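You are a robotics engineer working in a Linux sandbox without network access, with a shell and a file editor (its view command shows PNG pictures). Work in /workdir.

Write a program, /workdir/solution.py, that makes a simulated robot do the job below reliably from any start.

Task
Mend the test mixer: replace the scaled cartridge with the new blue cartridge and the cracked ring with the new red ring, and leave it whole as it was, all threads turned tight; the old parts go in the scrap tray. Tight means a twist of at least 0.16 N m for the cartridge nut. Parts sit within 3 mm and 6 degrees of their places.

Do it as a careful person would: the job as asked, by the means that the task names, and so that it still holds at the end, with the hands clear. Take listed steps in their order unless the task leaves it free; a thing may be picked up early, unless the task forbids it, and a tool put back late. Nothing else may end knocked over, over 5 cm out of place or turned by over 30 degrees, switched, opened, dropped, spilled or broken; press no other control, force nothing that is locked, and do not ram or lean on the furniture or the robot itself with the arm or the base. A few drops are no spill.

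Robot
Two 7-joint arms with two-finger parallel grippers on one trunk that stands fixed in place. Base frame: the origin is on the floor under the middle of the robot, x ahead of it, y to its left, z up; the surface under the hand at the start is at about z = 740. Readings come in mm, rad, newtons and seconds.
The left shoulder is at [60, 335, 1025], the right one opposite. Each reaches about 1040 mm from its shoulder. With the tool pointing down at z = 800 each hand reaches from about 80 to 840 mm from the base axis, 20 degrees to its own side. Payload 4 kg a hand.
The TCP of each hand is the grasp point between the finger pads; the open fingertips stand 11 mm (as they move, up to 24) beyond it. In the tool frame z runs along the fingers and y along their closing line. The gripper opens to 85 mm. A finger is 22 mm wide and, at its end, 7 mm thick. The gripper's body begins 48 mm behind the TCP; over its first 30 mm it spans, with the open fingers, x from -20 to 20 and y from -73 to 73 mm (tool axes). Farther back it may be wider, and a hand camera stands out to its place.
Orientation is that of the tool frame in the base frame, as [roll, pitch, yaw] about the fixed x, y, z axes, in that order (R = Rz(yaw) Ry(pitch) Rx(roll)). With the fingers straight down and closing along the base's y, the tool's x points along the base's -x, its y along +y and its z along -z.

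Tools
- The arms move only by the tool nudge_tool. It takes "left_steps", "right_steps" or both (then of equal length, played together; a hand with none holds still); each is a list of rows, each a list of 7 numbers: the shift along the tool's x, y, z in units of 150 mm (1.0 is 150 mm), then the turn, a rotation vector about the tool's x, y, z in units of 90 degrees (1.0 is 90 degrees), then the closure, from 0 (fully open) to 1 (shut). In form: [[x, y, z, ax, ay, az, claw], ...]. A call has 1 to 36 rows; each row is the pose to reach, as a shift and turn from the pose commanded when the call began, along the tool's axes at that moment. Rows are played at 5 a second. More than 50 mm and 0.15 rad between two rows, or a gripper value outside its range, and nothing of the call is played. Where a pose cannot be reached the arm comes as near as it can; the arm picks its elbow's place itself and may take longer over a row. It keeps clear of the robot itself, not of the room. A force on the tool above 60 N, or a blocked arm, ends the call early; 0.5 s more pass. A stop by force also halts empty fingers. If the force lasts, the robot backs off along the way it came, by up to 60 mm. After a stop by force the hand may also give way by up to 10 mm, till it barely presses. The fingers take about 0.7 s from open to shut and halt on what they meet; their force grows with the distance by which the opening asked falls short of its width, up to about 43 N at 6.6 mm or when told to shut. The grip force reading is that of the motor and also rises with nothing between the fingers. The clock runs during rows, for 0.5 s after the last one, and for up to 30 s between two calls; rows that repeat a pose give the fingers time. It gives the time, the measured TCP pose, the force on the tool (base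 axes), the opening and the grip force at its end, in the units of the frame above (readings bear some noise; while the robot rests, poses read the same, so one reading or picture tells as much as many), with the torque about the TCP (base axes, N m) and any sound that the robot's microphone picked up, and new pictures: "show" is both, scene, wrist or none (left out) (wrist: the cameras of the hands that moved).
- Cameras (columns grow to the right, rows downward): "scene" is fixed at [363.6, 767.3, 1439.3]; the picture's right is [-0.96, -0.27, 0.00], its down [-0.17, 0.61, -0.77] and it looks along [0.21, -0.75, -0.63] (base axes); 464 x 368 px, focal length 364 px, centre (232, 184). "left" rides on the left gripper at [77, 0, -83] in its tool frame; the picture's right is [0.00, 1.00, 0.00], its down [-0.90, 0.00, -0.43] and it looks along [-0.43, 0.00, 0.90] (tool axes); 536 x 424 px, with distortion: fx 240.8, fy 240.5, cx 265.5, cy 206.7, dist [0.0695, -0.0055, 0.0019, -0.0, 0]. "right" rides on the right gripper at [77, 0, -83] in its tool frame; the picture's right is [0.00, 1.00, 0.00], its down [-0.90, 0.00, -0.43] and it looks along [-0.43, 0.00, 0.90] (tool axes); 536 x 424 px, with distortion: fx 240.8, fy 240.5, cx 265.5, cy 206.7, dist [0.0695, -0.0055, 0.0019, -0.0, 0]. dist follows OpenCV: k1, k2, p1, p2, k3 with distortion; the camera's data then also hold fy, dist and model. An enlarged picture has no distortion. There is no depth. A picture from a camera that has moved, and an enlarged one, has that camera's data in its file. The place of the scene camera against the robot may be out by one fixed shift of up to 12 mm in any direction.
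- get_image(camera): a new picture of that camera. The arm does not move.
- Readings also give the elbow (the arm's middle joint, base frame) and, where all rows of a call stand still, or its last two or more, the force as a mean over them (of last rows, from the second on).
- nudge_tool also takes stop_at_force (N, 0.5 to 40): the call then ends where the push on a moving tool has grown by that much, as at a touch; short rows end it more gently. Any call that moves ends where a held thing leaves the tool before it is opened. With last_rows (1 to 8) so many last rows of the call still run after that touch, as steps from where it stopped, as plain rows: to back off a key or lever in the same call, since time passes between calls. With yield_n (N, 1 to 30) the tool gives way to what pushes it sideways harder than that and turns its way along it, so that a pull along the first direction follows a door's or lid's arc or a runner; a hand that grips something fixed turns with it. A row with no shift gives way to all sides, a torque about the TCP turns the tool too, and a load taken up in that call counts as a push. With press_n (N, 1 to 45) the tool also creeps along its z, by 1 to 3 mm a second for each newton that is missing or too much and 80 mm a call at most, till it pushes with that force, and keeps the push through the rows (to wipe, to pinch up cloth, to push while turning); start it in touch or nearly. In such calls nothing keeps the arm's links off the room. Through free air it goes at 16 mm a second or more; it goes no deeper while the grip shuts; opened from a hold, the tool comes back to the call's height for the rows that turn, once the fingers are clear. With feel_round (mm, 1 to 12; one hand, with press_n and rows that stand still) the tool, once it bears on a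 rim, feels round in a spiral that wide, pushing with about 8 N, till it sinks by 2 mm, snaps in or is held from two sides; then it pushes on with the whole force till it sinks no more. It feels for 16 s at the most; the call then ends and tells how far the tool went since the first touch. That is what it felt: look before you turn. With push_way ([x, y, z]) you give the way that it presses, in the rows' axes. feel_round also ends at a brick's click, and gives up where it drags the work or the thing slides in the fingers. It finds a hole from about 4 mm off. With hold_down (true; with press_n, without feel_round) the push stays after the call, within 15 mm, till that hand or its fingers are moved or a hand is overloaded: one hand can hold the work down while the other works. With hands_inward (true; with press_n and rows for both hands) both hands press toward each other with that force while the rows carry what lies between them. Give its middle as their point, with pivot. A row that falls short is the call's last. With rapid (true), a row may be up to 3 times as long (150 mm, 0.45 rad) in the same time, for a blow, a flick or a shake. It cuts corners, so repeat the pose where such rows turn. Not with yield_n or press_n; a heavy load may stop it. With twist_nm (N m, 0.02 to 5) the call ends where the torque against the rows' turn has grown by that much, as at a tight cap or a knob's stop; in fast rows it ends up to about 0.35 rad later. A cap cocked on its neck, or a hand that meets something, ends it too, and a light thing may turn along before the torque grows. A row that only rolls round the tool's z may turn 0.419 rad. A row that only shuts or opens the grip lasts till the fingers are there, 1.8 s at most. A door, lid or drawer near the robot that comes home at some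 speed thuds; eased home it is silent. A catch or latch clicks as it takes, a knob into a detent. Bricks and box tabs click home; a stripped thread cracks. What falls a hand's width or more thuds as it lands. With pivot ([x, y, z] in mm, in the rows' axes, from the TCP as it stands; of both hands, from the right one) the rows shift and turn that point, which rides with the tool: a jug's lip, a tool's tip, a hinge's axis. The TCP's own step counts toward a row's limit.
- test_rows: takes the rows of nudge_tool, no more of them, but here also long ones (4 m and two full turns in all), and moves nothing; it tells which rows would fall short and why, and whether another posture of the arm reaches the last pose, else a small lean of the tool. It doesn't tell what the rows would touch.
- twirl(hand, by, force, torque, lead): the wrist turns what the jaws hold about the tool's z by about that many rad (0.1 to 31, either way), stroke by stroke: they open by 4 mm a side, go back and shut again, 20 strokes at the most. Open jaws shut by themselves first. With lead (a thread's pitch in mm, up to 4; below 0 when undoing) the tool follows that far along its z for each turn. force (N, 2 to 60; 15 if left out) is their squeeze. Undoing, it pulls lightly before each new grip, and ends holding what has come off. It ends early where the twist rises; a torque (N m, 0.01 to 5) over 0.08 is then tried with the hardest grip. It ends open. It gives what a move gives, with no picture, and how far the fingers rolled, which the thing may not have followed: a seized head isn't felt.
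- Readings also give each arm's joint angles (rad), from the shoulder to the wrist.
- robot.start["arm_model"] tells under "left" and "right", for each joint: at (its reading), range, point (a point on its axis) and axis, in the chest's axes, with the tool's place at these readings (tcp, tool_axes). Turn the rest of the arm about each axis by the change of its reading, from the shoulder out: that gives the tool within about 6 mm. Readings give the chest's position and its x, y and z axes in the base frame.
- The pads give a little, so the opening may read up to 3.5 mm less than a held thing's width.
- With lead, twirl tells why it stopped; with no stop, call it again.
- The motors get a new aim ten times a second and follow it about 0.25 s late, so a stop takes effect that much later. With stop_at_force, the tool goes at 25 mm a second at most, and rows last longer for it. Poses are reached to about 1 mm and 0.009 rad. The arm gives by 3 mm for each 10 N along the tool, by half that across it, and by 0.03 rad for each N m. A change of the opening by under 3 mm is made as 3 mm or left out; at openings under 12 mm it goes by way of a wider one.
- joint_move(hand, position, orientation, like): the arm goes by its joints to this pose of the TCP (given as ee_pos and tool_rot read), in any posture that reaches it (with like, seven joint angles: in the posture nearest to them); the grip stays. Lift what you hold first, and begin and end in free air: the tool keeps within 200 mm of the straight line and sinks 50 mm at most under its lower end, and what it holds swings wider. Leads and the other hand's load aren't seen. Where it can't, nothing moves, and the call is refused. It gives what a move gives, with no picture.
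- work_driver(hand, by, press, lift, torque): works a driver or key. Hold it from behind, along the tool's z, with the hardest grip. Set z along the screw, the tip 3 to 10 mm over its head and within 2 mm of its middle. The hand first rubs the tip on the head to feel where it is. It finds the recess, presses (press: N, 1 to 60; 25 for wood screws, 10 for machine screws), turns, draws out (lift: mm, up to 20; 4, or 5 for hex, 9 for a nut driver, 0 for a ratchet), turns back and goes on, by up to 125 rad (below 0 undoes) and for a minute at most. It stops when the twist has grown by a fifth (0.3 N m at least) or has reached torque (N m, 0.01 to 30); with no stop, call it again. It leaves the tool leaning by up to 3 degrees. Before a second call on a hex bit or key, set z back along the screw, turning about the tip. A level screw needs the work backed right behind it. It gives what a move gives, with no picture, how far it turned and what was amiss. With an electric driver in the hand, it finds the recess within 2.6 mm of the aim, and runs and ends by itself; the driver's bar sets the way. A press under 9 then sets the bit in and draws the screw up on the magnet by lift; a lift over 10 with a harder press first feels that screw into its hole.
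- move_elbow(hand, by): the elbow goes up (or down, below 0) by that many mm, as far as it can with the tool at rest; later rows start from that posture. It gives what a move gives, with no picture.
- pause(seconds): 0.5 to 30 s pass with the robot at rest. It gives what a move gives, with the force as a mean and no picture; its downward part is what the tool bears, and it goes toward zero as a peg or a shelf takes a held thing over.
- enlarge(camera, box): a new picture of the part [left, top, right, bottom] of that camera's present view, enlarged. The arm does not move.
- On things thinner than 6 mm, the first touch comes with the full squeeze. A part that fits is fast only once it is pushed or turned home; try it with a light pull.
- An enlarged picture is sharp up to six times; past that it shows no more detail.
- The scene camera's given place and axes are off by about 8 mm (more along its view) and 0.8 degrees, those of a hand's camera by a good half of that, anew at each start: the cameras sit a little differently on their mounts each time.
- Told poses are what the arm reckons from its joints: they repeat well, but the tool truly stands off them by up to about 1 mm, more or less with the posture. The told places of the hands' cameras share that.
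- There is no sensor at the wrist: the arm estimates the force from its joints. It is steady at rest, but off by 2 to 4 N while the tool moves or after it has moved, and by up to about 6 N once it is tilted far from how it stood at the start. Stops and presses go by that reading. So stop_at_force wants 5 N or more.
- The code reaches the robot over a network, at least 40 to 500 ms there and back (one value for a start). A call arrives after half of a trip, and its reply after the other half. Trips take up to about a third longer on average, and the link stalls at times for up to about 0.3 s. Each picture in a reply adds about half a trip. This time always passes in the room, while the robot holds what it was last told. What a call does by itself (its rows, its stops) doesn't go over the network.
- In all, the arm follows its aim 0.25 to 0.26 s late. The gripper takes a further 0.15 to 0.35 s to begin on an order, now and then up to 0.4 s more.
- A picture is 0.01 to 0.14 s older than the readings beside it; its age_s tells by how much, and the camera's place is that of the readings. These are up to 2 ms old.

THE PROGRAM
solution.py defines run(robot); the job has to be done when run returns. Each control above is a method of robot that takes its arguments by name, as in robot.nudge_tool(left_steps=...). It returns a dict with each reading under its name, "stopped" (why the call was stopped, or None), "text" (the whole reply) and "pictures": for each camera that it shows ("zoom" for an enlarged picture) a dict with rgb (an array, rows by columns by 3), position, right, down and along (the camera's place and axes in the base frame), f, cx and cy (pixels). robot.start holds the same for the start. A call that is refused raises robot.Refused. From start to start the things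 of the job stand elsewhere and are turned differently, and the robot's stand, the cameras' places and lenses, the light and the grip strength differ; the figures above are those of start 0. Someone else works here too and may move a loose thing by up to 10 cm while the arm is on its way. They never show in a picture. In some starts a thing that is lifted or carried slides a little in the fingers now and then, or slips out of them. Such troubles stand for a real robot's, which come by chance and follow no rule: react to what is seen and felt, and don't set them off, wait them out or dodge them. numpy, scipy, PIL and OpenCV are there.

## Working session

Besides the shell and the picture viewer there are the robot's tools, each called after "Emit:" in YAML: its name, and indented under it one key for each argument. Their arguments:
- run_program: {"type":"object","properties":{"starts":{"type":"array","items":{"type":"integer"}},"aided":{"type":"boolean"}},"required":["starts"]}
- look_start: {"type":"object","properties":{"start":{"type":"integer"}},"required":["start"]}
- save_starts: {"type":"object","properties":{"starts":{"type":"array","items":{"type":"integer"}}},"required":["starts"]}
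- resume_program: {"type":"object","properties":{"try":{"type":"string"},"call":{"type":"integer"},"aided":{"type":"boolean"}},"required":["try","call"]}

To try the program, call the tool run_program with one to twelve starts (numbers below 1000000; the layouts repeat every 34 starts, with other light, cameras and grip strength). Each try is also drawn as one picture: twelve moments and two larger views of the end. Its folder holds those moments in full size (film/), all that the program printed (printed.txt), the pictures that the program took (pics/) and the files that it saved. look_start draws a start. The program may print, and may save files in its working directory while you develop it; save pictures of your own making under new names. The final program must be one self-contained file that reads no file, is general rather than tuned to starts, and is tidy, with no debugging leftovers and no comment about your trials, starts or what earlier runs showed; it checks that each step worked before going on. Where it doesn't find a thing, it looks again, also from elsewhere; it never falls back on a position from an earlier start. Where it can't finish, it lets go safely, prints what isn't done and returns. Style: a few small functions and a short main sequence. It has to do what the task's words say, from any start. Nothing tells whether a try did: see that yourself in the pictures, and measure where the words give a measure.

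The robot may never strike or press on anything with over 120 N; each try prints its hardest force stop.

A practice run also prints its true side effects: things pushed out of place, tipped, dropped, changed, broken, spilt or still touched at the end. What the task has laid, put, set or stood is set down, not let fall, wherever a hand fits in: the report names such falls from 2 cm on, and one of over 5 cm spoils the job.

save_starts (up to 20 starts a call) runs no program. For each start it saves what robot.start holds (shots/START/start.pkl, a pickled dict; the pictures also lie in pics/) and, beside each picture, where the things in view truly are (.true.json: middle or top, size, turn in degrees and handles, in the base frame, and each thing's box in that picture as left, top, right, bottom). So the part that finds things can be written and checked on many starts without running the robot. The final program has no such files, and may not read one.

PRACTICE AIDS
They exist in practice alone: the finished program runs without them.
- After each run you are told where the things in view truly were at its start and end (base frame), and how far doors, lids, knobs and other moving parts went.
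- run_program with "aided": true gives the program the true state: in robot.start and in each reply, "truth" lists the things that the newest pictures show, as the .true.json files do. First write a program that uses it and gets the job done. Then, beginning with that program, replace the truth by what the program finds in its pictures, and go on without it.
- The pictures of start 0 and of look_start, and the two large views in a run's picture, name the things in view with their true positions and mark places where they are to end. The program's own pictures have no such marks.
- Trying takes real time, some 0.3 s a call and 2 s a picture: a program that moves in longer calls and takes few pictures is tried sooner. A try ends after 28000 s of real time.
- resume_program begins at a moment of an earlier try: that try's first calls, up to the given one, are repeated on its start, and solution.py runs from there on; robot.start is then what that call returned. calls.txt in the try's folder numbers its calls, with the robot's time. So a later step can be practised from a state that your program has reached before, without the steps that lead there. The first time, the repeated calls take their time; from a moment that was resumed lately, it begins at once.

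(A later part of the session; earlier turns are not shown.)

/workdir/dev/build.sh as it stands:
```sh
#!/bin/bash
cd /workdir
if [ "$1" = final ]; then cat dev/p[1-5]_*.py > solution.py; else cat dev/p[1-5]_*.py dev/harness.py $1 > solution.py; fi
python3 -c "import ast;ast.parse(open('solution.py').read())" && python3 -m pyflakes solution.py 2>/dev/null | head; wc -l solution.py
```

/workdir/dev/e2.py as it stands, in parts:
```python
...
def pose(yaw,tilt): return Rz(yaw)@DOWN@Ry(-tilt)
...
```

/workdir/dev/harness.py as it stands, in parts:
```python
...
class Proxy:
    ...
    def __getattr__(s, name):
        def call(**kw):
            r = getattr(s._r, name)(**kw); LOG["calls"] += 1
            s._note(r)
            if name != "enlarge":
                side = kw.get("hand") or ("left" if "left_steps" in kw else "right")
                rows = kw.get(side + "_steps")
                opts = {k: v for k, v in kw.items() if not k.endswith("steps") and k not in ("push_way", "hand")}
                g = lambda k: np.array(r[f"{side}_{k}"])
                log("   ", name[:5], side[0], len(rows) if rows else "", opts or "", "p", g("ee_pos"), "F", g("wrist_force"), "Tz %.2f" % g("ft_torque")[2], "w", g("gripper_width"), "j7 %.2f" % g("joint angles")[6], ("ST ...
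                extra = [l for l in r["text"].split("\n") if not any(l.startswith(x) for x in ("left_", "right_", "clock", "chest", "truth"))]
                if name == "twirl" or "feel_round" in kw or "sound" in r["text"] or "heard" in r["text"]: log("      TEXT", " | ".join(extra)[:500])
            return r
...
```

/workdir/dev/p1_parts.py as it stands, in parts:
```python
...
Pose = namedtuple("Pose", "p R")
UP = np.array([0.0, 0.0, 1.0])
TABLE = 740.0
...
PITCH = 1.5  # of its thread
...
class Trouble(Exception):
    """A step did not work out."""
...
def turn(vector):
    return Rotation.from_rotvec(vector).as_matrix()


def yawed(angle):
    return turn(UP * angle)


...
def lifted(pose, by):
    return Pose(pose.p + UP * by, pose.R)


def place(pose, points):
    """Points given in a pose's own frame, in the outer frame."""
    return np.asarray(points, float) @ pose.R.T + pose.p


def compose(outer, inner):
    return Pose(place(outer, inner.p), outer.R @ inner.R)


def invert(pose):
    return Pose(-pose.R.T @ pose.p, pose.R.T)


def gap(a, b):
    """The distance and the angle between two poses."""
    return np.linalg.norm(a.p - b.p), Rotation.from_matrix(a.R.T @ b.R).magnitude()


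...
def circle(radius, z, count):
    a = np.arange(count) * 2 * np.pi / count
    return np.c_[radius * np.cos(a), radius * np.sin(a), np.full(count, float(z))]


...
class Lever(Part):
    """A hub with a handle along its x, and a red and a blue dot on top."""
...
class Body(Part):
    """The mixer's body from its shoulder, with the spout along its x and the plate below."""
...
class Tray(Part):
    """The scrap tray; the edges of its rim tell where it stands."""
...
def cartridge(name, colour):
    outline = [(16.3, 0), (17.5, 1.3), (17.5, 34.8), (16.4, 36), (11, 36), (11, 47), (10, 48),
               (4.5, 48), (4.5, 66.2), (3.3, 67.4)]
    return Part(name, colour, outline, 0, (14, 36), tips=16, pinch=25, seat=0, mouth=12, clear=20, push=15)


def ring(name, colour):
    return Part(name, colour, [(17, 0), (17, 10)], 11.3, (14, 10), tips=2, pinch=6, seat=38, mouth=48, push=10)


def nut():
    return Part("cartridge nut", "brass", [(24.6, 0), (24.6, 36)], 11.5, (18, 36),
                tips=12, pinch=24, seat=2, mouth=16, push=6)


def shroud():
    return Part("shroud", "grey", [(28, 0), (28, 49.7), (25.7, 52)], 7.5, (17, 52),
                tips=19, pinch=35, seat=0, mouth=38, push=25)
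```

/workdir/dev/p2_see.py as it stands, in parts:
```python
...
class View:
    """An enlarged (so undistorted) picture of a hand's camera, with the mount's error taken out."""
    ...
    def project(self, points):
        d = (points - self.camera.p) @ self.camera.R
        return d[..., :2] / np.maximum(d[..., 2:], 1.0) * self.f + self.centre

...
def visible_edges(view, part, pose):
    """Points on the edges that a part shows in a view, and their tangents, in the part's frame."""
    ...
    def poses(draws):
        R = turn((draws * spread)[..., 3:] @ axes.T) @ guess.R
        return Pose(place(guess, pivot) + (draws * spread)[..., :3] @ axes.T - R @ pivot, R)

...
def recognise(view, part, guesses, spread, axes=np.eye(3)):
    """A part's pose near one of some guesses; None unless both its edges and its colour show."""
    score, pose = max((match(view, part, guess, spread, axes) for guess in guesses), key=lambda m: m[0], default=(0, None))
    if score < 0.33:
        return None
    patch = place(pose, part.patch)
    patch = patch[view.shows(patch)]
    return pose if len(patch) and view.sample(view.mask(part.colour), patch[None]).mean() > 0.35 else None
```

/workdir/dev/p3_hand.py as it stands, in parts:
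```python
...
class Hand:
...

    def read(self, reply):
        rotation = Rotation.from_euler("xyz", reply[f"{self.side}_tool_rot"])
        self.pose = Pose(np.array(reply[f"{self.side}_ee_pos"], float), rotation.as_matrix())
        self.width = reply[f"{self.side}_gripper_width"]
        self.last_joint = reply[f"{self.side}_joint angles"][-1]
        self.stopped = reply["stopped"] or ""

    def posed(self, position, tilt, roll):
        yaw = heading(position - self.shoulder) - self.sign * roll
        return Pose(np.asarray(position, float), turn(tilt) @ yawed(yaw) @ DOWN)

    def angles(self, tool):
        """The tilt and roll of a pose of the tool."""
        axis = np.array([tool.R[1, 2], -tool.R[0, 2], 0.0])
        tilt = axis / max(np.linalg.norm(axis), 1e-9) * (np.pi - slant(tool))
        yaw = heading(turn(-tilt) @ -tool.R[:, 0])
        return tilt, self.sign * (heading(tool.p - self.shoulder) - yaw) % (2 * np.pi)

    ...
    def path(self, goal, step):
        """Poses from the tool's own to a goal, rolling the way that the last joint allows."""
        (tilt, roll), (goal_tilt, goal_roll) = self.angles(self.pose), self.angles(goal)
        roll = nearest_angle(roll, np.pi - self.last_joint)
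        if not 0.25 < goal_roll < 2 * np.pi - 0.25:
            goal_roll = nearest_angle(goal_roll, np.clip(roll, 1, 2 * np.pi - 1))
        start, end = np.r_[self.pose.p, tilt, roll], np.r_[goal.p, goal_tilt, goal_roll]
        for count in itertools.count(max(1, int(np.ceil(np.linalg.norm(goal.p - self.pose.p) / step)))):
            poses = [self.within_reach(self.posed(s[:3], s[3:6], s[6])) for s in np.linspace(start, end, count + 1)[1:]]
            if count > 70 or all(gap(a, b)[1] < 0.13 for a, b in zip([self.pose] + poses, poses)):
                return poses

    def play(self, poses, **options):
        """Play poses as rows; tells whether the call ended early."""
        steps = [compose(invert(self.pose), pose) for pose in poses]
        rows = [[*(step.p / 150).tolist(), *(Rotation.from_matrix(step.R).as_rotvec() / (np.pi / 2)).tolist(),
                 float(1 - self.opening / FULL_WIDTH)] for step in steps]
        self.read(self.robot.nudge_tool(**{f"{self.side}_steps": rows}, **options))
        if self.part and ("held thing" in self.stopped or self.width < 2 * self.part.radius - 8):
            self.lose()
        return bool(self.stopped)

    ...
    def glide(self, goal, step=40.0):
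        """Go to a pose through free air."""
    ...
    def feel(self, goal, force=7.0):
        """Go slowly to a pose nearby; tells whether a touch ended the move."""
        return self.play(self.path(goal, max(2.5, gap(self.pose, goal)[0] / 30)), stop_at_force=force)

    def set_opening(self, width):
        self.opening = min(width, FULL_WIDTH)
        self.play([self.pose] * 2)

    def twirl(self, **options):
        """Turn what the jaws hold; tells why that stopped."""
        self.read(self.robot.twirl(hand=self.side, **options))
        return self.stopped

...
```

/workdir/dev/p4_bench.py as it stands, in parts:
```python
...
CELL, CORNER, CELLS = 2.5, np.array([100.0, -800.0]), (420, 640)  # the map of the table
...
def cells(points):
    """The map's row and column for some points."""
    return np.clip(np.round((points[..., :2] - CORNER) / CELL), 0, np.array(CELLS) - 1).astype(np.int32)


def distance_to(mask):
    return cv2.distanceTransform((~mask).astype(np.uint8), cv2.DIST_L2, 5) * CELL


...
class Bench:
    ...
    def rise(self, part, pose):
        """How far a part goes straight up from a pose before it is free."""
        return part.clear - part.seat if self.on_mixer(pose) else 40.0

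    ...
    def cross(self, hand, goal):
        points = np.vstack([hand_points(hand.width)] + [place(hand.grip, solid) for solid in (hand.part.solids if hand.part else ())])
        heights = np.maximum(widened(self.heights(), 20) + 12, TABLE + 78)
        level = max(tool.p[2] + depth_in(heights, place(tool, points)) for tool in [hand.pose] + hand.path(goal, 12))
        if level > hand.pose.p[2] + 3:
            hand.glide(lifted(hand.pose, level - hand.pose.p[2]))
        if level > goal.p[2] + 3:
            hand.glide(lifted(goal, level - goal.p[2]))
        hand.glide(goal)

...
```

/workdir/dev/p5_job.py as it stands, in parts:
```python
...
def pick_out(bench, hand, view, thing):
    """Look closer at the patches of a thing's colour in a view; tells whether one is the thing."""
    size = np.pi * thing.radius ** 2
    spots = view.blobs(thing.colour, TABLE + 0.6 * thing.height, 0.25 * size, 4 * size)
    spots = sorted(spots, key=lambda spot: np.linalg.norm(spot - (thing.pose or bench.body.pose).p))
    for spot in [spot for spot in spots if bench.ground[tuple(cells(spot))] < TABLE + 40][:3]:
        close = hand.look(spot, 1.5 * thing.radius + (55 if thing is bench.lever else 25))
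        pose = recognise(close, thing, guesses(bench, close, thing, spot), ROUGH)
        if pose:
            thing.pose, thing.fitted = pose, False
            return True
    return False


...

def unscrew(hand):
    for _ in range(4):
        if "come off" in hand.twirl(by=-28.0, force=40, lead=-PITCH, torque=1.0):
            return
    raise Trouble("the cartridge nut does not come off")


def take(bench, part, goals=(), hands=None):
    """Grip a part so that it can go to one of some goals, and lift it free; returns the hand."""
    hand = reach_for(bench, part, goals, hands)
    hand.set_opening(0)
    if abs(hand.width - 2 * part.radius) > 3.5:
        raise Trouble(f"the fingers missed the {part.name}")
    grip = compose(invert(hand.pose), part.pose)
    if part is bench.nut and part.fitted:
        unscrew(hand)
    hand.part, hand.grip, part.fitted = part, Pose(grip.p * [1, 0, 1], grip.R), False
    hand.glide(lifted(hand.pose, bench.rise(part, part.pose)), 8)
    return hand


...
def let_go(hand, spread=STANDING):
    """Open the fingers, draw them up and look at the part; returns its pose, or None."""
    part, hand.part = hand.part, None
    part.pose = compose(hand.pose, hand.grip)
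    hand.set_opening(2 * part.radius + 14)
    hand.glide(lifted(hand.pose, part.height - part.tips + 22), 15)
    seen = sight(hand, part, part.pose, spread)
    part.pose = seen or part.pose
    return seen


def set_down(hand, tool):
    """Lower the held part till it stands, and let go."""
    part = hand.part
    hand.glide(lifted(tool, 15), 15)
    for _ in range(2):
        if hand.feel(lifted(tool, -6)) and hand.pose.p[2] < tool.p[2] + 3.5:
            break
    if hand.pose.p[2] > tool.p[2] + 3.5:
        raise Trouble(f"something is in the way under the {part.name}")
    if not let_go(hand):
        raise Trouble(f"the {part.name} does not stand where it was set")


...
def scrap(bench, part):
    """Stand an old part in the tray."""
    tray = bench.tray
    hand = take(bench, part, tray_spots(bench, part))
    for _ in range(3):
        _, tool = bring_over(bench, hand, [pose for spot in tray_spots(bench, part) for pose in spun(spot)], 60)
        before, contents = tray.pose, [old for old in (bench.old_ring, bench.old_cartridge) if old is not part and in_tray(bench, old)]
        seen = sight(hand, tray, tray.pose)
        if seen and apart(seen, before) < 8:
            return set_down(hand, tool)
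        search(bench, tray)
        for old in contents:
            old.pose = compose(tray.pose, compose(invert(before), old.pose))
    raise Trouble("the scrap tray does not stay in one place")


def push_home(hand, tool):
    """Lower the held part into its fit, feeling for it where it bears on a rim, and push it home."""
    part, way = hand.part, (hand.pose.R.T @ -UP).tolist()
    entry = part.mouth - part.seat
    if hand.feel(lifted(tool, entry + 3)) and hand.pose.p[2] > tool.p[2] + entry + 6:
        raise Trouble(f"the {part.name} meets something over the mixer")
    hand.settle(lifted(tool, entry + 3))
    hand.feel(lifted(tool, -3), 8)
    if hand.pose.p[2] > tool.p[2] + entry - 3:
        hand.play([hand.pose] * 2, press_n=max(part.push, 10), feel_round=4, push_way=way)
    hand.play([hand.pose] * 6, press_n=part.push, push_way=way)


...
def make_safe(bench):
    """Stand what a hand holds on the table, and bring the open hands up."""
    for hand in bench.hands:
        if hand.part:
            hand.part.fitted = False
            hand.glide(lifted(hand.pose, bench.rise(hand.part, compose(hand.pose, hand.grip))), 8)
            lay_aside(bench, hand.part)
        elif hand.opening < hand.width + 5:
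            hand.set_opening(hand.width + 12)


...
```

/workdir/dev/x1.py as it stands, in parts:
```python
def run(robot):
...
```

```bash
cd /workdir; python3 - <<'E'
import re
s=open('dev/p3_hand.py').read()
s=s.replace('''        self.last_joint = reply[f"{self.side}_joint angles"][-1]
        self.stopped = reply["stopped"] or ""
''','''        self.last_joint = reply[f"{self.side}_joint angles"][-1]
        self.stopped = reply["stopped"] or ""
        self.aim = self.pose  # the pose that the arm was last told to take, as far as it is known
        if asked and not self.stopped and gap(asked, self.pose)[0] < 2 and gap(asked, self.pose)[1] < 0.02:
            slack = Rotation.from_matrix(self.pose.R @ asked.R.T).as_rotvec()
            self.aim = Pose(asked.p + 0.3 * (self.pose.p - asked.p), turn(0.3 * slack) @ asked.R)
''').replace("def read(self, reply):","def read(self, reply, asked=None):")
s=s.replace("self.angles(self.pose), self.angles(goal)","self.angles(self.aim), self.angles(goal)")
s=s.replace("np.r_[self.pose.p, tilt, roll]","np.r_[self.aim.p, tilt, roll]").replace("goal.p - self.pose.p) / step","goal.p - self.aim.p) / step").replace("zip([self.pose] + poses","zip([self.aim] + poses")
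s=s.replace("steps = [compose(invert(self.pose), pose)","steps = [compose(invert(self.aim), pose)")
s=s.replace('''rows}, **options))
        if self.part''','''rows}, **options), poses[-1])
        if self.part''')
s=s.replace('''        for _ in range(3):
            shift, angle = gap(self.pose, goal)
            if shift > 0.3 or angle > 0.004:
                self.glide(goal, 15)
''','''        for _ in range(2):
            shift, angle = gap(self.pose, goal)
            if shift > 0.8 or angle > 0.008:
                self.glide(goal, 15)
''')
s=s.replace("self.play([self.pose] * 2)","self.play([self.aim] * 2)")
s=s.replace('''    def twirl(self''','''    def roll_to(self, last_joint):
        """Turn about the tool's z till the last joint stands at an angle; returns by how much."""
        by = self.sign * (self.last_joint - last_joint)
        for _ in range(2):
            turns = np.linspace(0, by / 2, int(abs(by) / 0.76) + 2)[1:]
            if self.play([Pose(self.aim.p, self.aim.R @ yawed(angle)) for angle in turns]):
                raise Trouble(f"the {self.side} hand was stopped: {self.stopped}")
        return by

    def twirl(self''')
open('dev/p3_hand.py','w').write(s)

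s=open('dev/p4_bench.py').read()
s=s.replace("return cv2.distanceTransform((~mask).astype(np.uint8), cv2.DIST_L2, 5) * CELL","return np.minimum(cv2.distanceTransform((~mask).astype(np.uint8), cv2.DIST_L2, 5), 1000) * CELL")
s=s.replace("hand.glide(lifted(hand.pose, level - hand.pose.p[2]))","hand.glide(lifted(hand.aim, level - hand.aim.p[2]))")
open('dev/p4_bench.py','w').write(s)

s=open('dev/p5_job.py').read()
a=s.index("def unscrew"); b=s.index("def take(")
s=s[:a]+'''def unscrew(hand, nut):
    """Undo the gripped nut, stroke by stroke, till a light pull brings it up."""
    start, turned = hand.aim.p, 0.0
    while turned < 40:
        turned -= hand.roll_to(2.8 * hand.sign)
        if turned > 19 and not hand.feel(lifted(hand.aim, 8), 12):
            return
        hand.set_opening(2 * nut.radius + 9)
        hand.glide(Pose(start + UP * min(PITCH * turned / (2 * np.pi), 5), hand.aim.R))
        hand.roll_to(-2.8 * hand.sign)
        hand.set_opening(0)
    raise Trouble("the cartridge nut does not come off")


'''+s[b:]
s=s.replace("        unscrew(hand)\n","        unscrew(hand, part)\n")
s=s.replace("hand.glide(lifted(hand.pose, bench.rise(part, part.pose)), 8)","hand.glide(lifted(hand.aim, bench.rise(part, part.pose) - (hand.aim.p[2] - level)), 8)")
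s=s.replace("    grip = compose(invert(hand.pose), part.pose)\n","    grip, level = compose(invert(hand.pose), part.pose), hand.aim.p[2]\n")
s=s.replace("hand.glide(lifted(hand.pose, part.height - part.tips + 22), 15)","hand.glide(lifted(hand.aim, part.height - part.tips + 22), 15)")
s=s.replace("hand.play([hand.pose] *","hand.play([hand.aim] *")
s=s.replace("elif hand.opening < hand.width + 5:","elif hand.opening == 0:")
s=s.replace("if bench.ground[tuple(cells(spot))] < TABLE + 40]","if spot[0] < 1000 and bench.ground[tuple(cells(spot))] < TABLE + 40]")
open('dev/p5_job.py','w').write(s)
s=open('dev/p2_see.py').read()
s=s.replace("score < 0.33","score < 0.4")
open('dev/p2_see.py','w').write(s)
s=open('dev/harness.py').read()
s=s.replace('''"chest", "truth"))]''','''"chest", "truth", "left joints", "right joints"))]''')
open('dev/harness.py','w').write(s)
E
python3 - <<'E'
import pickle
for s in (1,2): print(pickle.load(open(f'/workdir/shots/{s}/start.pkl','rb'))['left_ee_pos'])
E
cat > dev/x2.py <<'E'


_t = tighten
def tighten(bench, hand, seat):
    _t(bench, hand, seat)
    if abs(hand.robot.start["left_ee_pos"][0] - XID) < 0.3:
        hand.part = None
        hand.set_opening(60); hand.roll_to(hand.sign * 2.0); hand.set_opening(0)
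        for k in range(40):
            hand.play([Pose(hand.aim.p, hand.aim.R @ yawed(0.04 if k < 25 else 0.1))])
        raise SystemError("torque test over")
E
```

```text
[415.3, 198.6, 1119.0]
[407.0, 213.9, 1114.0]
```

```bash
cd /workdir; sed -i 's/XID/407.0/' dev/x2.py; dev/build.sh dev/x2.py
```

```text
1125 solution.py
```

Emit:
run_program:
  starts: [0,1,2,8]
  aided: true

```text
start 0: the program ran to its end; ended at 694 s after 350 calls; force stops 0; side effects: none; picture: runs/015_start0/film.png
truly, at the start (base frame, mm): blue cartridge middle [760.0, -128.0, 774.0], turned 128.0 degrees; red ring middle [521.0, -303.0, 745.0], turned -178.0 degrees; tap shroud middle [630.0, 0.0, 878.0], turned -90.0 degrees; mixer lever middle [595.0, 0.0, 916.0], turned -90.0 degrees; scrap tray top [607.0, 352.0, 744.0], turned -110.0 degrees; scrap tray middle [607.0, 352.0, 757.0], turned -110.0 degrees
truly, at the end (base frame, mm): blue cartridge middle [630.0, 0.0, 886.0], turned 59.0 degrees; red ring middle [521.0, -303.0, 745.0], turned -178.0 degrees; cartridge nut middle [541.0, 159.0, 758.0], turned 29.0 degrees; tap shroud middle [401.0, 0.0, 766.0], turned -113.0 degrees; mixer lever middle [385.0, 158.0, 752.0], turned -89.0 degrees; scaled cartridge middle [613.0, 374.0, 777.0], turned -43.0 degrees; cracked ring middle [595.0, 325.0, 749.0], turned -54.0 degrees; scrap tray top [607.0, 352.0, 744.0], turned -110.0 degrees; leaflet middle [935.0, -155.0, 873.0], turned -94.0 degrees; scrap tray middle [607.0, 352.0, 757.0], turned -110.0 degrees
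Trouble: the right arm fell short.
Trouble: the right arm fell short.
Trouble: the right arm fell short.
Trouble: the right arm fell short.
Trouble: the right arm fell short.
Not done: fit the blue cartridge; screw the nut tight; fit the red ring; fit the shroud; fit the lever

start 1: the program ran to its end; ended at 627 s after 358 calls; force stops 0; side effects: none; picture: runs/015_start1/film.png
truly, at the start (base frame, mm): blue cartridge middle [458.0, -221.0, 774.0], turned -62.0 degrees; red ring middle [630.0, -144.0, 745.0], turned -26.0 degrees; tap shroud middle [630.0, 0.0, 878.0], turned -90.0 degrees; mixer lever middle [595.0, 0.0, 916.0], turned -90.0 degrees; scrap tray top [748.0, 245.0, 744.0], turned -55.0 degrees
truly, at the end (base frame, mm): blue cartridge middle [624.0, 4.0, 892.0], turned -58.0 degrees; red ring middle [630.0, -144.0, 745.0], turned -26.0 degrees; cartridge nut middle [381.0, 40.0, 758.0], turned 10.0 degrees; tap shroud middle [400.0, -100.0, 766.0], turned -87.0 degrees; mixer lever middle [430.0, -404.0, 752.0], turned -119.0 degrees; scaled cartridge middle [758.0, 224.0, 777.0], turned 10.0 degrees; scrap tray top [748.0, 245.0, 744.0], turned -55.0 degrees; leaflet middle [840.0, -229.0, 873.0], turned -94.0 degrees; scrap tray middle [748.0, 245.0, 757.0], turned -55.0 degrees
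Trouble: the right arm fell short.
Trouble: the right arm fell short.
Trouble: the left arm fell short.
Trouble: the left arm fell short.
Trouble: the left arm fell short.
Not done: fit the blue cartridge; screw the nut tight; fit the red ring; fit the shroud; fit the lever

start 2: the program ran to its end; ended at 624 s after 346 calls; force stops 0; side effects: none; picture: runs/015_start2/film.png
truly, at the start (base frame, mm): blue cartridge middle [726.0, -97.0, 774.0], turned 26.0 degrees; red ring middle [674.0, -188.0, 745.0], turned -100.0 degrees; tap shroud middle [680.0, 50.0, 878.0], turned -90.0 degrees; mixer lever middle [645.0, 50.0, 916.0], turned -90.0 degrees; scrap tray top [679.0, 293.0, 744.0], turned -107.0 degrees
truly, at the end (base frame, mm): blue cartridge middle [681.0, 50.0, 886.0], turned 52.0 degrees; red ring middle [674.0, -188.0, 745.0], turned -100.0 degrees; cartridge nut middle [420.0, 20.0, 758.0], turned 28.0 degrees; tap shroud middle [460.0, 200.0, 766.0], turned -88.0 degrees; mixer lever middle [430.0, 402.0, 752.0], turned -62.0 degrees; scaled cartridge middle [681.0, 316.0, 777.0], turned -43.0 degrees; cracked ring middle [667.0, 268.0, 749.0], turned -58.0 degrees; scrap tray top [679.0, 293.0, 744.0], turned -107.0 degrees; scrap tray middle [679.0, 293.0, 757.0], turned -107.0 degrees; leaflet middle [974.0, -236.0, 873.0], turned -107.0 degrees
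Trouble: the right arm fell short.
Trouble: the left arm fell short.
Trouble: the left arm fell short.
Trouble: the left arm fell short.
Trouble: the left arm fell short.
Not done: fit the blue cartridge; screw the nut tight; fit the red ring; fit the shroud; fit the lever

start 8: the program ran to its end; ended at 624 s after 316 calls; force stops 0; side effects: none; picture: runs/015_start8/film.png
truly, at the start (base frame, mm): blue cartridge middle [644.0, -258.0, 774.0], turned 160.0 degrees; red ring middle [797.0, -68.0, 745.0], turned 139.0 degrees; tap shroud middle [680.0, -100.0, 878.0], turned -90.0 degrees; mixer lever middle [646.0, -100.0, 916.0], turned -90.0 degrees; scrap tray top [598.0, 244.0, 744.0], turned -87.0 degrees; scrap tray middle [598.0, 244.0, 757.0], turned -87.0 degrees
truly, at the end (base frame, mm): blue cartridge middle [680.0, -99.0, 886.0], turned 154.0 degrees; red ring middle [797.0, -68.0, 745.0], turned 139.0 degrees; cartridge nut middle [461.0, -159.0, 758.0], turned -19.0 degrees; tap shroud middle [440.0, 2.0, 766.0], turned -88.0 degrees; mixer lever middle [413.0, -320.0, 752.0], turned -122.0 degrees; scaled cartridge middle [597.0, 215.0, 777.0], turned 8.0 degrees; cracked ring middle [595.0, 265.0, 749.0], turned -11.0 degrees; scrap tray top [598.0, 244.0, 744.0], turned -87.0 degrees; leaflet middle [919.0, -340.0, 873.0], turned -90.0 degrees; scrap tray middle [598.0, 244.0, 757.0], turned -87.0 degrees
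Trouble: the right arm fell short.
Trouble: the right arm fell short.
Trouble: the right arm fell short.
Trouble: the blue cartridge slipped out of the fingers.
Trouble: the right arm fell short.
Not done: fit the blue cartridge; screw the nut tight; fit the red ring; fit the shroud; fit the lever
```

```bash
cd /workdir; ls runs | tail -4; grep -h "END\|TROUBLE" runs/015_*/log.txt
```

```text
015_start0
015_start1
015_start2
015_start8
[185  347.5] TROUBLE the right arm fell short
[227  440.2] TROUBLE the right arm fell short
[267  519.1] TROUBLE the right arm fell short
[307  599.6] TROUBLE the right arm fell short
[348  691.0] TROUBLE the right arm fell short
[348  691.0] TROUBLE it went wrong too often
[350  693.6] END errors [-2.36 -0.07  2.41  0.18 -0.03 -0.08] [-1.93 -0.49 -3.01  0.18  0.18 -0.42] body [629.68   0.46 852.98] real 878 s pics 80
[195  344.2] TROUBLE the right arm fell short
[233  405.0] TROUBLE the right arm fell short
[273  472.7] TROUBLE the left arm fell short
[314  545.1] TROUBLE the left arm fell short
[356  624.4] TROUBLE the left arm fell short
[356  624.4] TROUBLE it went wrong too often
[358  626.8] END errors [ 3.7  -0.79  2.24  0.02  0.06  0.03] [-1.6  -1.33  1.22  0.43  0.08  0.07] body [629.57   0.02 852.91] real 820 s pics 80
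[185  334.9] TROUBLE the right arm fell short
[225  418.3] TROUBLE the left arm fell short
[263  487.6] TROUBLE the left arm fell short
[304  554.9] TROUBLE the left arm fell short
[344  621.1] TROUBLE the left arm fell short
[344  621.1] TROUBLE it went wrong too often
[346  623.5] END errors [ 2.22 -4.37 -5.64 -0.25  0.27  0.13] [ 2.8   1.72 -0.12  0.01 -0.14  0.34] body [679.81  50.3  852.89] real 808 s pics 79
[197  391.4] TROUBLE the right arm fell short
[235  470.8] TROUBLE the right arm fell short
[274  541.2] TROUBLE the right arm fell short
[285  560.3] TROUBLE the blue cartridge slipped out of the fingers
[314  620.8] TROUBLE the right arm fell short
[314  620.8] TROUBLE it went wrong too often
[316  623.4] END errors [ 2.01 -1.06 -1.01 -0.02 -0.13  0.07] [ 1.54 -2.19 -0.34 -0.32 -0.02 -0.38] body [ 679.56 -100.52  851.74] real 781 s pics 73
```

```bash
cd /workdir; awk '/unscrew/{f=1} f' runs/015_start0/log.txt | cut -c1-200 | head -32; echo ......; grep -B32 -A8 -m1 TROUBLE runs/015_start0/log.txt | cut -c1-220
```

```text
[107  186.6] unscrew left cartridge nut
[108  189.3]     nudge l 7  p [630.6  -0.1 887.2] F [ 1.6 -0.4  1.7] Tz -0.02 w 48.0 j7 0.24 
[109  192.5]     nudge l 7  p [629.6   0.9 887.9] F [-1.   2.2  0.4] Tz -0.04 w 48.0 j7 -2.12 
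[110  194.2]     nudge l 2  p [629.6   0.9 887.9] F [-0.8  1.   0.8] Tz -0.01 w 58.3 j7 -2.11 
[111  195.4]     nudge l 2  p [629.6   0.9 887.9] F [-0.8  1.   0.9] Tz 0.00 w 58.3 j7 -2.11 
[112  198.1]     nudge l 7  p [629.5   0.  889.1] F [-0.2  0.9  2.5] Tz -0.12 w 58.3 j7 -0.31 
[113  201.3]     nudge l 7  p [629.1   0.1 888.8] F [-1.8  1.5  2.1] Tz -0.11 w 58.3 j7 2.01 
[114  203.1]     nudge l 2  p [628.9  -0.2 888.3] F [-1.9  2.3  2.1] Tz -0.11 w 48.5 j7 2.00 
[115  205.8]     nudge l 7  p [630.8  -0.3 888.5] F [ 2.1 -0.6  1.9] Tz -0.12 w 48.5 j7 0.18 
[116  209.0]     nudge l 7  p [629.5   1.1 889.2] F [0.  2.1 4.7] Tz -0.15 w 48.5 j7 -2.05 
[117  210.6]     nudge l 2  p [628.9  -0.1 888.3] F [-0.6  0.2  2.1] Tz -0.14 w 58.8 j7 -2.05 
[118  211.8]     nudge l 2  p [628.8  -0.  889.6] F [-0.5  0.6  2.1] Tz -0.19 w 58.8 j7 -2.06 
[119  214.4]     nudge l 7  p [629.7   1.  889.8] F [-0.5  0.7  1.6] Tz -0.18 w 58.8 j7 -0.21 
[120  217.7]     nudge l 7  p [629.3  -0.  888.9] F [-1.8  1.6  2.9] Tz 0.04 w 58.8 j7 2.10 
[121  220.0]     nudge l 2  p [629.2   0.2 889.5] F [ 0.4 -2.2  1.7] Tz 0.00 w 48.5 j7 2.09 
[122  222.8]     nudge l 7  p [630.2   0.  890. ] F [ 0.1 -0.6  1.9] Tz -0.13 w 48.5 j7 0.23 
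[123  226.0]     nudge l 7  p [629.7   0.8 890.5] F [ 1.  -0.4  2.5] Tz -0.17 w 48.5 j7 -2.09 
[124  227.7]     nudge l 2  p [628.5   0.4 889.4] F [-1.6  1.4  1.1] Tz -0.06 w 58.8 j7 -2.09 
[125  228.9]     nudge l 2  p [628.7   0.6 890.7] F [-1.8  1.6  0.7] Tz -0.12 w 58.8 j7 -2.09 
[126  231.6]     nudge l 7  p [630.    1.4 890.5] F [-3.2  1.2  0.1] Tz -0.19 w 58.8 j7 -0.23 
[127  234.8]     nudge l 7  p [629.1   1.2 889.9] F [-2.   0.6  1.8] Tz 0.02 w 58.8 j7 2.09 
[128  236.6]     nudge l 2  p [629.2   0.1 890.4] F [-2.5  0.7  2.9] Tz 0.02 w 48.5 j7 2.09 
[129  239.3]     nudge l 7  p [630.5  -0.  890.9] F [ 1.5 -1.9  0.7] Tz -0.15 w 48.5 j7 0.23 
[130  242.6]     nudge l 7  p [629.4   0.8 891.1] F [-1.8  0.   4.6] Tz -0.03 w 48.5 j7 -2.09 
[131  244.2]     nudge l 4 {'stop_at_force': 12} p [629.1   0.9 898.1] F [-2.2  1.5 -0.3] Tz -0.21 w 48.5 j7 -2.10 
[132  246.8]     nudge l 9  p [629.2   1.1 959.2] F [-0.8  1.3 -1. ] Tz -0.08 w 48.0 j7 -2.16 
[132  246.8] bring_over left
[133  248.2]     nudge l 2  p [629.1   0.8 965.2] F [-1.2  1.3 -1.1] Tz -0.13 w 48.0 j7 -2.17 
[134  253.7]     nudge l 22  p [577.5  93.1 965.4] F [0.3 0.  0.6] Tz -0.22 w 48.0 j7 0.72 
[135  257.9]     nudge l 17  p [539.6 160.4 964.9] F [-3.  -0.7  0.1] Tz -0.12 w 48.0 j7 2.61 
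[136  259.8]     nudge l 5  p [539.7 159.5 812.1] F [-0.7  0.5  0.2] Tz 0.03 w 48.0 j7 2.65 
[137  259.8]   see 38 l cartridge nut OK score 0.77 col 1.00 p [539.29 160.08 779.37] tilt [0.14 0.23] yaw -178.2 moved [-0.82  0.63 -0.34] ERR [-0.71  0.08  0.37] true tilt/yaw [ 0. 31.] 0.2s
......
[161  300.6]   see 44 l scaled cartridge OK score 0.63 col 1.00 p [612.29 374.35 743.76] tilt [0.02 0.31] yaw -139.0 moved [0.19 0.33 0.63] ERR [-0.71  0.35 -0.24] true tilt/yaw [  0. -43.] 0.4s
[161  300.6] fit blue cartridge mixer body
[161  300.6]   plan blue cartridge right lean 0.08 rolls 0.73 0.79 [ 757.29 -125.17  782.24] [628.52   0.77 892.98] 0.1s
[162  304.7]     nudge l 11  p [ 329.8  429.9 1079.6] F [0.2 1.6 1.7] Tz -0.11 w 49.2 j7 2.43 
[163  308.7]     nudge r 15  p [627.8   1.1 921.6] F [-1.  -2.   0.1] Tz -0.06 w 55.2 j7 2.15 
[164  308.7]   see 45 r mixer body OK score 0.54 col 1.00 p [630.88   0.35 854.1 ] tilt [ 0.05 -0.02] yaw -180.0 moved [ 1.2  -0.11  1.12] 0.4s
[164  308.7] take blue cartridge
[164  308.7]   plan blue cartridge right lean 0.08 rolls 0.73 0.79 [ 757.29 -125.17  782.24] [629.72   0.66 894.1 ] 0.1s
[165  312.4]     nudge r 6  p [ 757.4 -124.3  898.1] F [-0.2 -2.5 -1.1] Tz -0.01 w 55.2 j7 2.33 
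[166  314.5]     nudge r 2  p [ 758.  -125.6  858. ] F [ 0.5 -0.8  0.2] Tz -0.07 w 55.2 j7 2.33 
[167  314.5]   see 46 r blue cartridge OK score 0.68 col 0.70 p [ 759.55 -127.86  742.67] tilt [ 0.12 -0.14] yaw 5.3 moved [ 1.26 -2.42  0.44] ERR [-0.45  0.14  2.67] true tilt/yaw [  0. 128.] 0.4s
[168  317.1]     nudge r 4  p [ 758.5 -127.7  821.6] F [ 1.  -1.5  0.6] Tz -0.03 w 55.2 j7 2.31 
[169  318.4]     nudge r 2  p [ 758.6 -127.7  823.1] F [ 0.5 -1.1 -0.2] Tz -0.04 w 55.2 j7 2.31 
[170  323.3]     nudge r 17 {'stop_at_force': 7.0} p [ 759.  -127.4  783.2] F [-0.5 -0.2 -0.2] Tz -0.01 w 55.2 j7 2.30 
[171  323.3]   see 47 r blue cartridge OK score 0.61 col 0.67 p [ 758.78 -127.27  742.17] tilt [ 0.26 -0.17] yaw 4.1 moved [-0.78  0.59 -0.5 ] ERR [-1.22  0.73  2.17] true tilt/yaw [  0. 128.] 0.4s
[172  325.3]     nudge r 2  p [ 758.1 -127.   783.4] F [-0.8 -0.9 -1.1] Tz -0.09 w 55.2 j7 2.28 
[173  326.5]     nudge r 2  p [ 758.  -126.9  783. ] F [-0.7 -2.1 -0.9] Tz -0.10 w 55.2 j7 2.29 
[174  328.5]     nudge r 2  p [ 758.  -126.8  783.1] F [-0.5 -1.9 -0.8] Tz -0.10 w 34.8 j7 2.29 
[175  330.7]     nudge r 6  p [ 757.7 -126.5  823.1] F [-0.2 -0.3 -0.9] Tz -0.03 w 34.8 j7 2.31 
[175  330.7] bring_over right
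[176  332.3]     nudge r 4  p [ 757.4 -126.4  917.2] F [-0.7 -1.9 -0.7] Tz 0.09 w 34.8 j7 2.33 
[177  334.5]     nudge r 6  p [629.7   1.4 914.2] F [ 0.5 -2.6 -1.5] Tz 0.04 w 34.8 j7 2.17 
[178  334.5]   see 48 r blue cartridge OK score 0.47 col 0.65 p [634.3    0.08 870.18] tilt [ 1.03 -0.09] yaw 16.8 moved [ 3.55 -1.12 -3.6 ] ERR [ 1.3   0.08 -0.82] true tilt/yaw [  0. 139.] 0.3s
[179  336.5]     nudge r 2  p [625.7   1.8 917.9] F [-0.6  0.  -0.1] Tz -0.04 w 34.8 j7 2.12 
[179  336.5] push_home right
[180  337.6]     nudge r 2 {'stop_at_force': 7.0} p [625.6   2.5 912.4] F [-1.7 -1.8  0.4] Tz -0.01 w 34.8 j7 2.12 
[181  338.9]     nudge r 2  p [625.7   2.6 912.9] F [-1.7 -1.7  0.4] Tz -0.01 w 34.8 j7 2.12 
[182  341.3]     nudge r 8 {'stop_at_force': 8} p [625.8   2.1 895.4] F [ 0.3 -0.8  1.8] Tz -0.03 w 34.8 j7 2.11 
[183  343.3]     nudge r 6 {'press_n': 15} p [626.2   2.2 895. ] F [-1.5 -2.3 14. ] Tz -0.04 w 34.8 j7 2.11 
[183  343.3] let_go right
[184  345.5]     nudge r 2  p [626.1   2.1 895.2] F [ 0.4 -0.2  1.4] Tz 0.00 w 49.2 j7 2.11 
[185  347.5]     nudge r 6  p [626.1   2.  958.5] F [ 0.7 -0.8 -0.1] Tz 0.00 w 49.2 j7 2.15 
[185  347.5] TROUBLE the right arm fell short
[185  347.5] fit blue cartridge mixer body
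[185  347.5] lay_aside blue cartridge
[185  347.5] take blue cartridge
[185  347.5]   plan blue cartridge left lean -0.00 rolls 0.79 0.79 [631.56   0.63 890.29] [631.56   0.63 890.29] 0.1s
[186  351.4]     nudge r 15  p [ 331.7 -431.5 1081.7] F [ 1.   0.4 -0.4] Tz -0.19 w 49.2 j7 2.48 
[187  355.5]     nudge l 15  p [632.6   1.6 967.1] F [-0.4  1.2  2.6] Tz -0.13 w 55.2 j7 2.36 
[188  355.5]   see 49 l blue cartridge OK score 0.65 col 0.71 p [628.71   1.03 852.35] tilt [-0.07  0.15] yaw 15.9 moved [-3.04  0.36  1.26] ERR [-1.29  0.03  0.35] true tilt/yaw [  0. 137.] 0.4s
[189  357.9]     nudge l 4  p [628.9   1.2 931.5] F [-1.7  0.8  1.6] Tz 0.04 w 55.2 j7 2.36 
```

```bash
cd /workdir; grep -B12 -A14 "slipped" runs/015_start8/log.txt | cut -c1-250; echo; tail -32 runs/015_start1/log.txt | cut -c1-220; grep -h "TEXT" runs/015_*/log.txt | cut -c16-200 | sort | uniq -c; sed -n 180,186p runs/015_start0/calls.txt | cut -c1-300
```

```text
[275  542.5]     nudge r 2  p [ 680.6 -102.2  964.5] F [ 0.7  0.1 -1.3] Tz 0.01 w 55.2 j7 2.31 
[276  542.5]   see 65 r blue cartridge OK score 0.70 col 0.71 p [ 679.77 -101.57  850.79] tilt [ 0.22 -0.12] yaw 16.9 moved [-1.07  0.4   1.92] ERR [-1.23 -1.57 -1.21] true tilt/yaw [  0. 155.] 0.4s
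[277  545.0]     nudge r 4  p [ 679.6 -102.   930.8] F [-0.2 -0.8 -0.7] Tz -0.07 w 55.2 j7 2.28 
[278  546.2]     nudge r 2  p [ 679.6 -101.9  930.8] F [-0.3 -0.9 -0.9] Tz -0.07 w 55.2 j7 2.28 
[279  550.5]     nudge r 17 {'stop_at_force': 7.0} p [ 679.8 -101.6  889.9] F [-0.3  0.  -0.3] Tz -0.11 w 55.2 j7 2.25 
[280  550.5]   see 66 r blue cartridge OK score 0.60 col 0.67 p [ 678.9  -101.29  850.36] tilt [ 1.01 -0.22] yaw 16.4 moved [-0.87  0.28 -0.43] ERR [-2.1  -1.29 -1.64] true tilt/yaw [  0. 155.] 0.3s
[281  552.5]     nudge r 2  p [ 679.2 -100.5  890.1] F [-0.2 -0.8 -0.4] Tz -0.17 w 55.2 j7 2.25 
[282  554.9]     nudge r 2  p [ 678.7 -101.   889.6] F [ 0.9 -0.4  0. ] Tz 0.00 w 34.5 j7 2.24 
[283  556.5]     nudge r 4  p [ 678.4 -101.2  910.1] F [ 1.3 -0.2 -1.9] Tz -0.03 w 34.5 j7 2.26 
[283  556.5] bring_over right
[284  557.8]     nudge r 2  p [ 678.8 -101.3  914.1] F [ 1.1 -1.1 -0.8] Tz -0.18 w 34.5 j7 2.26 
[285  560.3]     nudge r 10  p [ 572.8 -403.3  914.9] F [-0.6 -0.2 -1.9] Tz -0.03 w 6.4 j7 1.92 STOP stopped in row 9 (right hand): the held thing left the tool; the commanded pose is now the measured one
[285  560.3] TROUBLE the blue cartridge slipped out of the fingers
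[286  561.9]     nudge r 2  p [ 572.8 -403.3  914.9] F [-0.8 -0.2 -2.5] Tz -0.03 w 17.9 j7 1.92 
[286  561.9] fit blue cartridge mixer body
[286  561.9]   plan blue cartridge right lean -0.00 rolls 0.65 0.63 [ 573.24 -403.84  779.2 ] [ 679.56 -100.52  890.94] 0.1s
[287  565.1]     nudge r 10  p [ 679.4 -100.7  920.1] F [ 0.6  2.  -1.7] Tz -0.19 w 54.9 j7 2.28 
[288  565.1]   see 67 r mixer body OK score 0.56 col 1.00 p [ 680.66 -101.8   850.23] tilt [ 0.11 -0.1 ] yaw 179.8 moved [ 1.11 -1.28 -1.51] 0.4s
[288  565.1] take blue cartridge
[288  565.1]   plan blue cartridge right lean -0.00 rolls 0.65 0.63 [ 573.24 -403.84  779.2 ] [ 680.66 -101.8   889.43] 0.1s
[289  569.0]     nudge r 10  p [ 573.5 -403.9  896.3] F [-0.5 -1.1 -1.6] Tz -0.04 w 54.9 j7 2.08 
[290  570.4]     nudge r 3  p [ 573.3 -403.4  855.1] F [-0.3  0.4 -0.4] Tz -0.03 w 54.9 j7 2.05 
[291  570.4]   see 68 r blue cartridge NO score 0.02 col 0.00 p [ 577.89 -410.86  740.54] tilt [ 0.   -0.03] yaw -2.1 moved [ 4.64 -7.02  0.54] ERR [-25.11 -77.86   0.54] true tilt/yaw [  0. 123.] 0.3s
[291  570.4] search blue cartridge
[292  573.5]     nudge r 7  p [ 602.9 -407.7 1060.1] F [ 2.1 -1.7 -2.4] Tz -0.17 w 54.9 j7 2.45 
[294  573.5]   see 70 r blue cartridge OK score 0.69 col 1.00 p [ 601.4  -334.6   740.06] tilt [0.08 0.03] yaw 1.5 moved [6.32 2.59 0.06] ERR [-1.6  -1.6   0.06] true tilt/yaw [  0. 123.] 0.3s
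[294  573.5]   plan blue cartridge right lean -0.00 rolls 0.76 0.63 [ 601.45 -334.58  779.26] [ 680.66 -101.8   889.43] 0.1s

[334  576.0]   plan blue cartridge left lean -0.00 rolls 0.60 0.79 [460.47 199.37 780.25] [630.99   0.44 890.85] 0.1s
[335  579.0]     nudge l 8  p [460.  200.1 896.7] F [ 0. -1.  1.] Tz 0.04 w 55.7 j7 1.81 
[336  580.3]     nudge l 3  p [459.9 199.1 856.1] F [ 0.7 -0.5  0.8] Tz 0.00 w 55.7 j7 1.76 
[337  580.3]   see 78 l blue cartridge OK score 0.69 col 0.71 p [460.06 199.31 741.19] tilt [0.42 0.16] yaw 29.5 moved [-0.15  0.08  0.14] ERR [-0.94 -0.69  1.19] true tilt/yaw [  0. -50.] 0.3s
[338  582.4]     nudge l 4  p [460.2 199.4 820.6] F [-0.9 -0.6 -0.1] Tz 0.04 w 55.7 j7 1.71 
[339  586.5]     nudge l 17 {'stop_at_force': 7.0} p [460.2 199.7 779.6] F [-0.4 -0.8  1.2] Tz 0.09 w 55.7 j7 1.64 
[340  586.5]   see 79 l blue cartridge OK score 0.68 col 0.66 p [460.04 199.37 740.66] tilt [0.62 0.16] yaw 31.6 moved [-0.02  0.05 -0.53] ERR [-0.96 -0.63  0.66] true tilt/yaw [  0. -50.] 0.4s
[341  588.3]     nudge l 2  p [460.4 199.8 779.9] F [-0.3 -0.7  1.2] Tz 0.08 w 55.7 j7 1.64 
[342  590.5]     nudge l 2  p [460.3 199.5 780.1] F [-0.1 -0.8  1.2] Tz 0.03 w 34.7 j7 1.65 
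[343  592.4]     nudge l 6  p [460.4 199.7 820.4] F [-0.4 -0.7 -0.6] Tz 0.11 w 34.7 j7 1.71 
[343  592.4] bring_over left
[344  593.9]     nudge l 4  p [460.6 199.4 915.7] F [ 0.  -0.5 -0.3] Tz 0.07 w 34.7 j7 1.84 
[345  596.2]     nudge l 8  p [632.2   0.8 915.1] F [-0.2  0.3  0. ] Tz -0.01 w 34.7 j7 2.06 
[346  597.3]     nudge l 2  p [631.6   1.2 910.5] F [-0.5 -0.2  0.8] Tz 0.21 w 34.7 j7 2.05 
[347  597.3]   see 80 l blue cartridge OK score 0.49 col 0.67 p [624.61  -0.62 872.5 ] tilt [7.08 1.97] yaw 33.1 moved [-6.99 -1.59  0.91] ERR [-7.39 -2.62  2.5 ] true tilt/yaw [  0. -52.] 0.3s
[348  599.2]     nudge l 3  p [634.2   1.2 910.2] F [-1.1 -0.4  0.2] Tz 0.18 w 34.7 j7 1.98 
[349  600.3]     nudge l 2  p [634.1   1.  910. ] F [-1.  -0.3  0.2] Tz 0.18 w 34.7 j7 1.98 
[349  600.3] push_home left
[350  601.4]     nudge l 2 {'stop_at_force': 7.0} p [633.5   1.  906. ] F [-1.1 -1.1  2. ] Tz 0.08 w 34.7 j7 1.97 
[351  602.5]     nudge l 2  p [633.4   1.  906. ] F [-0.8 -1.5  2.6] Tz 0.07 w 34.7 j7 1.97 
[352  604.1]     nudge l 8 {'stop_at_force': 8} p [633.2   1.  905.9] F [-1.1 -1.   1.8] Tz 0.04 w 34.7 j7 1.98 STOP stopped in row 4 (left hand): the force on the tool changed by as much as was asked; the commanded pose
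[353  618.2]     nudge l 2 {'press_n': 15, 'feel_round': 4} p [628.9  -7.8 907.2] F [ 1.6 -0.6  6.5] Tz 0.12 w 34.7 j7 1.95 
[353  618.2]       TEXT the left tool went since the first touch: [-4.4, -8.5, 1.6]
[354  620.1]     nudge l 6 {'press_n': 15} p [630.2  -6.8 906. ] F [ 1.   1.1 13.5] Tz 0.06 w 34.7 j7 1.95 
[354  620.1] let_go left
[355  622.5]     nudge l 2  p [630.3  -6.5 906.1] F [-0.2  0.4 -0.3] Tz 0.07 w 49.7 j7 1.95 
[356  624.4]     nudge l 6  p [627.7  -6.9 967.2] F [ 0.4 -0.3  0.1] Tz 0.19 w 49.7 j7 2.02 
[356  624.4] TROUBLE the left arm fell short
[356  624.4] TROUBLE it went wrong too often
[357  625.5]     nudge r 2  p [ 330.  -430.6 1079.6] F [ 1.2 -1.  -3. ] Tz -0.03 w 49.2 j7 1.79 
[358  626.8]     nudge l 3  p [ 628.    -7.8 1020.1] F [ 0.1 -0.3  1.8] Tz 0.09 w 49.7 j7 2.10 
[358  626.8] END errors [ 3.7  -0.79  2.24  0.02  0.06  0.03] [-1.6  -1.33  1.22  0.43  0.08  0.07] body [629.57   0.02 852.91] real 820 s pics 80
      8     TEXT heard: pop
      1     TEXT the left tool went since the first touch: [-1.9, 0.1, 0.0] | stopped in row 2 (left hand): it sank and bears again, or is held from two sides; the commanded pose is now the mea
      1     TEXT the left tool went since the first touch: [-4.4, -8.5, 1.6]
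      1     TEXT the left tool went since the first touch: [-7.0, -1.3, -12.6] | stopped in row 2 (left hand): it sank and bears again, or is held from two sides; the commanded pose is now the 
      1     TEXT the left tool went since the first touch: [3.4, 9.5, 0.9]
      1     TEXT the right tool went since the first touch: [-0.3, -11.7, 1.6]
      1     TEXT the right tool went since the first touch: [-0.7, -0.7, -12.7] | stopped in row 2 (right hand): it sank and bears again, or is held from two sides; the commanded pose is now th
      1     TEXT the right tool went since the first touch: [-6.2, 0.2, -12.7] | stopped in row 2 (right hand): it sank and bears again, or is held from two sides; the commanded pose is now the
      1     TEXT the right tool went since the first touch: [-6.4, 2.0, -12.4] | stopped in row 2 (right hand): it sank and bears again, or is held from two sides; the commanded pose is now the
      1     TEXT the right tool went since the first touch: [-7.9, -0.4, -12.3] | stopped in row 2 (right hand): it sank and bears again, or is held from two sides; the commanded pose is now th
      1     TEXT the right tool went since the first touch: [-8.4, 1.5, -11.9] | stopped in row 2 (right hand): it sank and bears again, or is held from two sides; the commanded pose is now the
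180 337.6 s nudge_tool
181 338.9 s nudge_tool
182 341.3 s nudge_tool
183 343.3 s nudge_tool
184 345.5 s nudge_tool
185 347.5 s nudge_tool
186 351.4 s nudge_tool
```

```bash
cd /workdir; cat > dev/vw.py <<'E'
import pickle,sys,glob,time,types
exec(''.join(open(f).read() for f in sorted(glob.glob('/workdir/dev/p[1-5]_*.py'))))
from PIL import Image
np.set_printoptions(suppress=True,precision=2,linewidth=220)
def parts():
    return {p.name:p for p in [Body(),Tray(),nut(),shroud(),Lever(),cartridge("scaled cartridge","tan"),cartridge("blue cartridge","blue"),ring("cracked ring","brass"),ring("red ring","red")]}
PARTS=parts()
_c={}
def load(run):
    if run not in _c: _c[run]=pickle.load(open(f'/workdir/runs/{run}/views.pkl','rb'))
    return _c[run]
def mk(d,error=None):
    h=types.SimpleNamespace(gains=d['gains'],error=d['error'] if error is None else error,pose=Pose(*d['tool']),width=d['width'],part=PARTS.get(d['load']),grip=Pose(*d['grip']) if d['grip'] else None)
    R=d['told'][1]
    return View(dict(rgb=cv2.imdecode(d['png'],1),f=d['f'],cx=d['centre'][0],cy=d['centre'][1],position=d['told'][0],right=R[:,0],down=R[:,1],along=R[:,2]),h)
def draw(v,fits,text=''):
    im=np.clip(v.rgb,0,255).astype(np.uint8)
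    for name,p,col in fits:
        for u in v.project(place(p,visible_edges(v,PARTS[name],p)[0])): cv2.circle(im,tuple(int(round(x)) for x in u),1,col,-1)
    out=np.zeros((424,536,3),np.uint8); im=im[:424,:536][::-1,::-1]; out[:im.shape[0],:im.shape[1]]=im
    cv2.putText(out,text,(4,16),0,0.55,(255,255,0),2)
    return out
def sheet(ims,cols=4,out='/tmp/a.png',scale=1):
    ims=list(ims)+[np.zeros_like(ims[0])]*(-len(ims)%cols)
    im=np.vstack([np.hstack(ims[i:i+cols]) for i in range(0,len(ims),cols)])
    Image.fromarray(cv2.resize(im,None,fx=scale,fy=scale,interpolation=cv2.INTER_AREA)).save(out)
if __name__=='__main__':
    ims=[]
    for a in sys.argv[1:]:
        if '_' in a: run=a; continue
        d=load(run)[int(a)-1]; v=mk(d)
        ims.append(draw(v,[(f['name'],Pose(*f['pose']),(255,0,255) if f['ok'] else (255,128,0)) for f in d['fits']],f"{run[4:]} {a} "+' '.join('%.2f'%f['score'] for f in d['fits'])))
    sheet(ims,min(4,len(ims)) if len(ims)!=6 else 3)
E
python3 dev/vw.py 015_start0 46 47 48 45 015_start1 78 79 80 77
```

```text
(no output)
```

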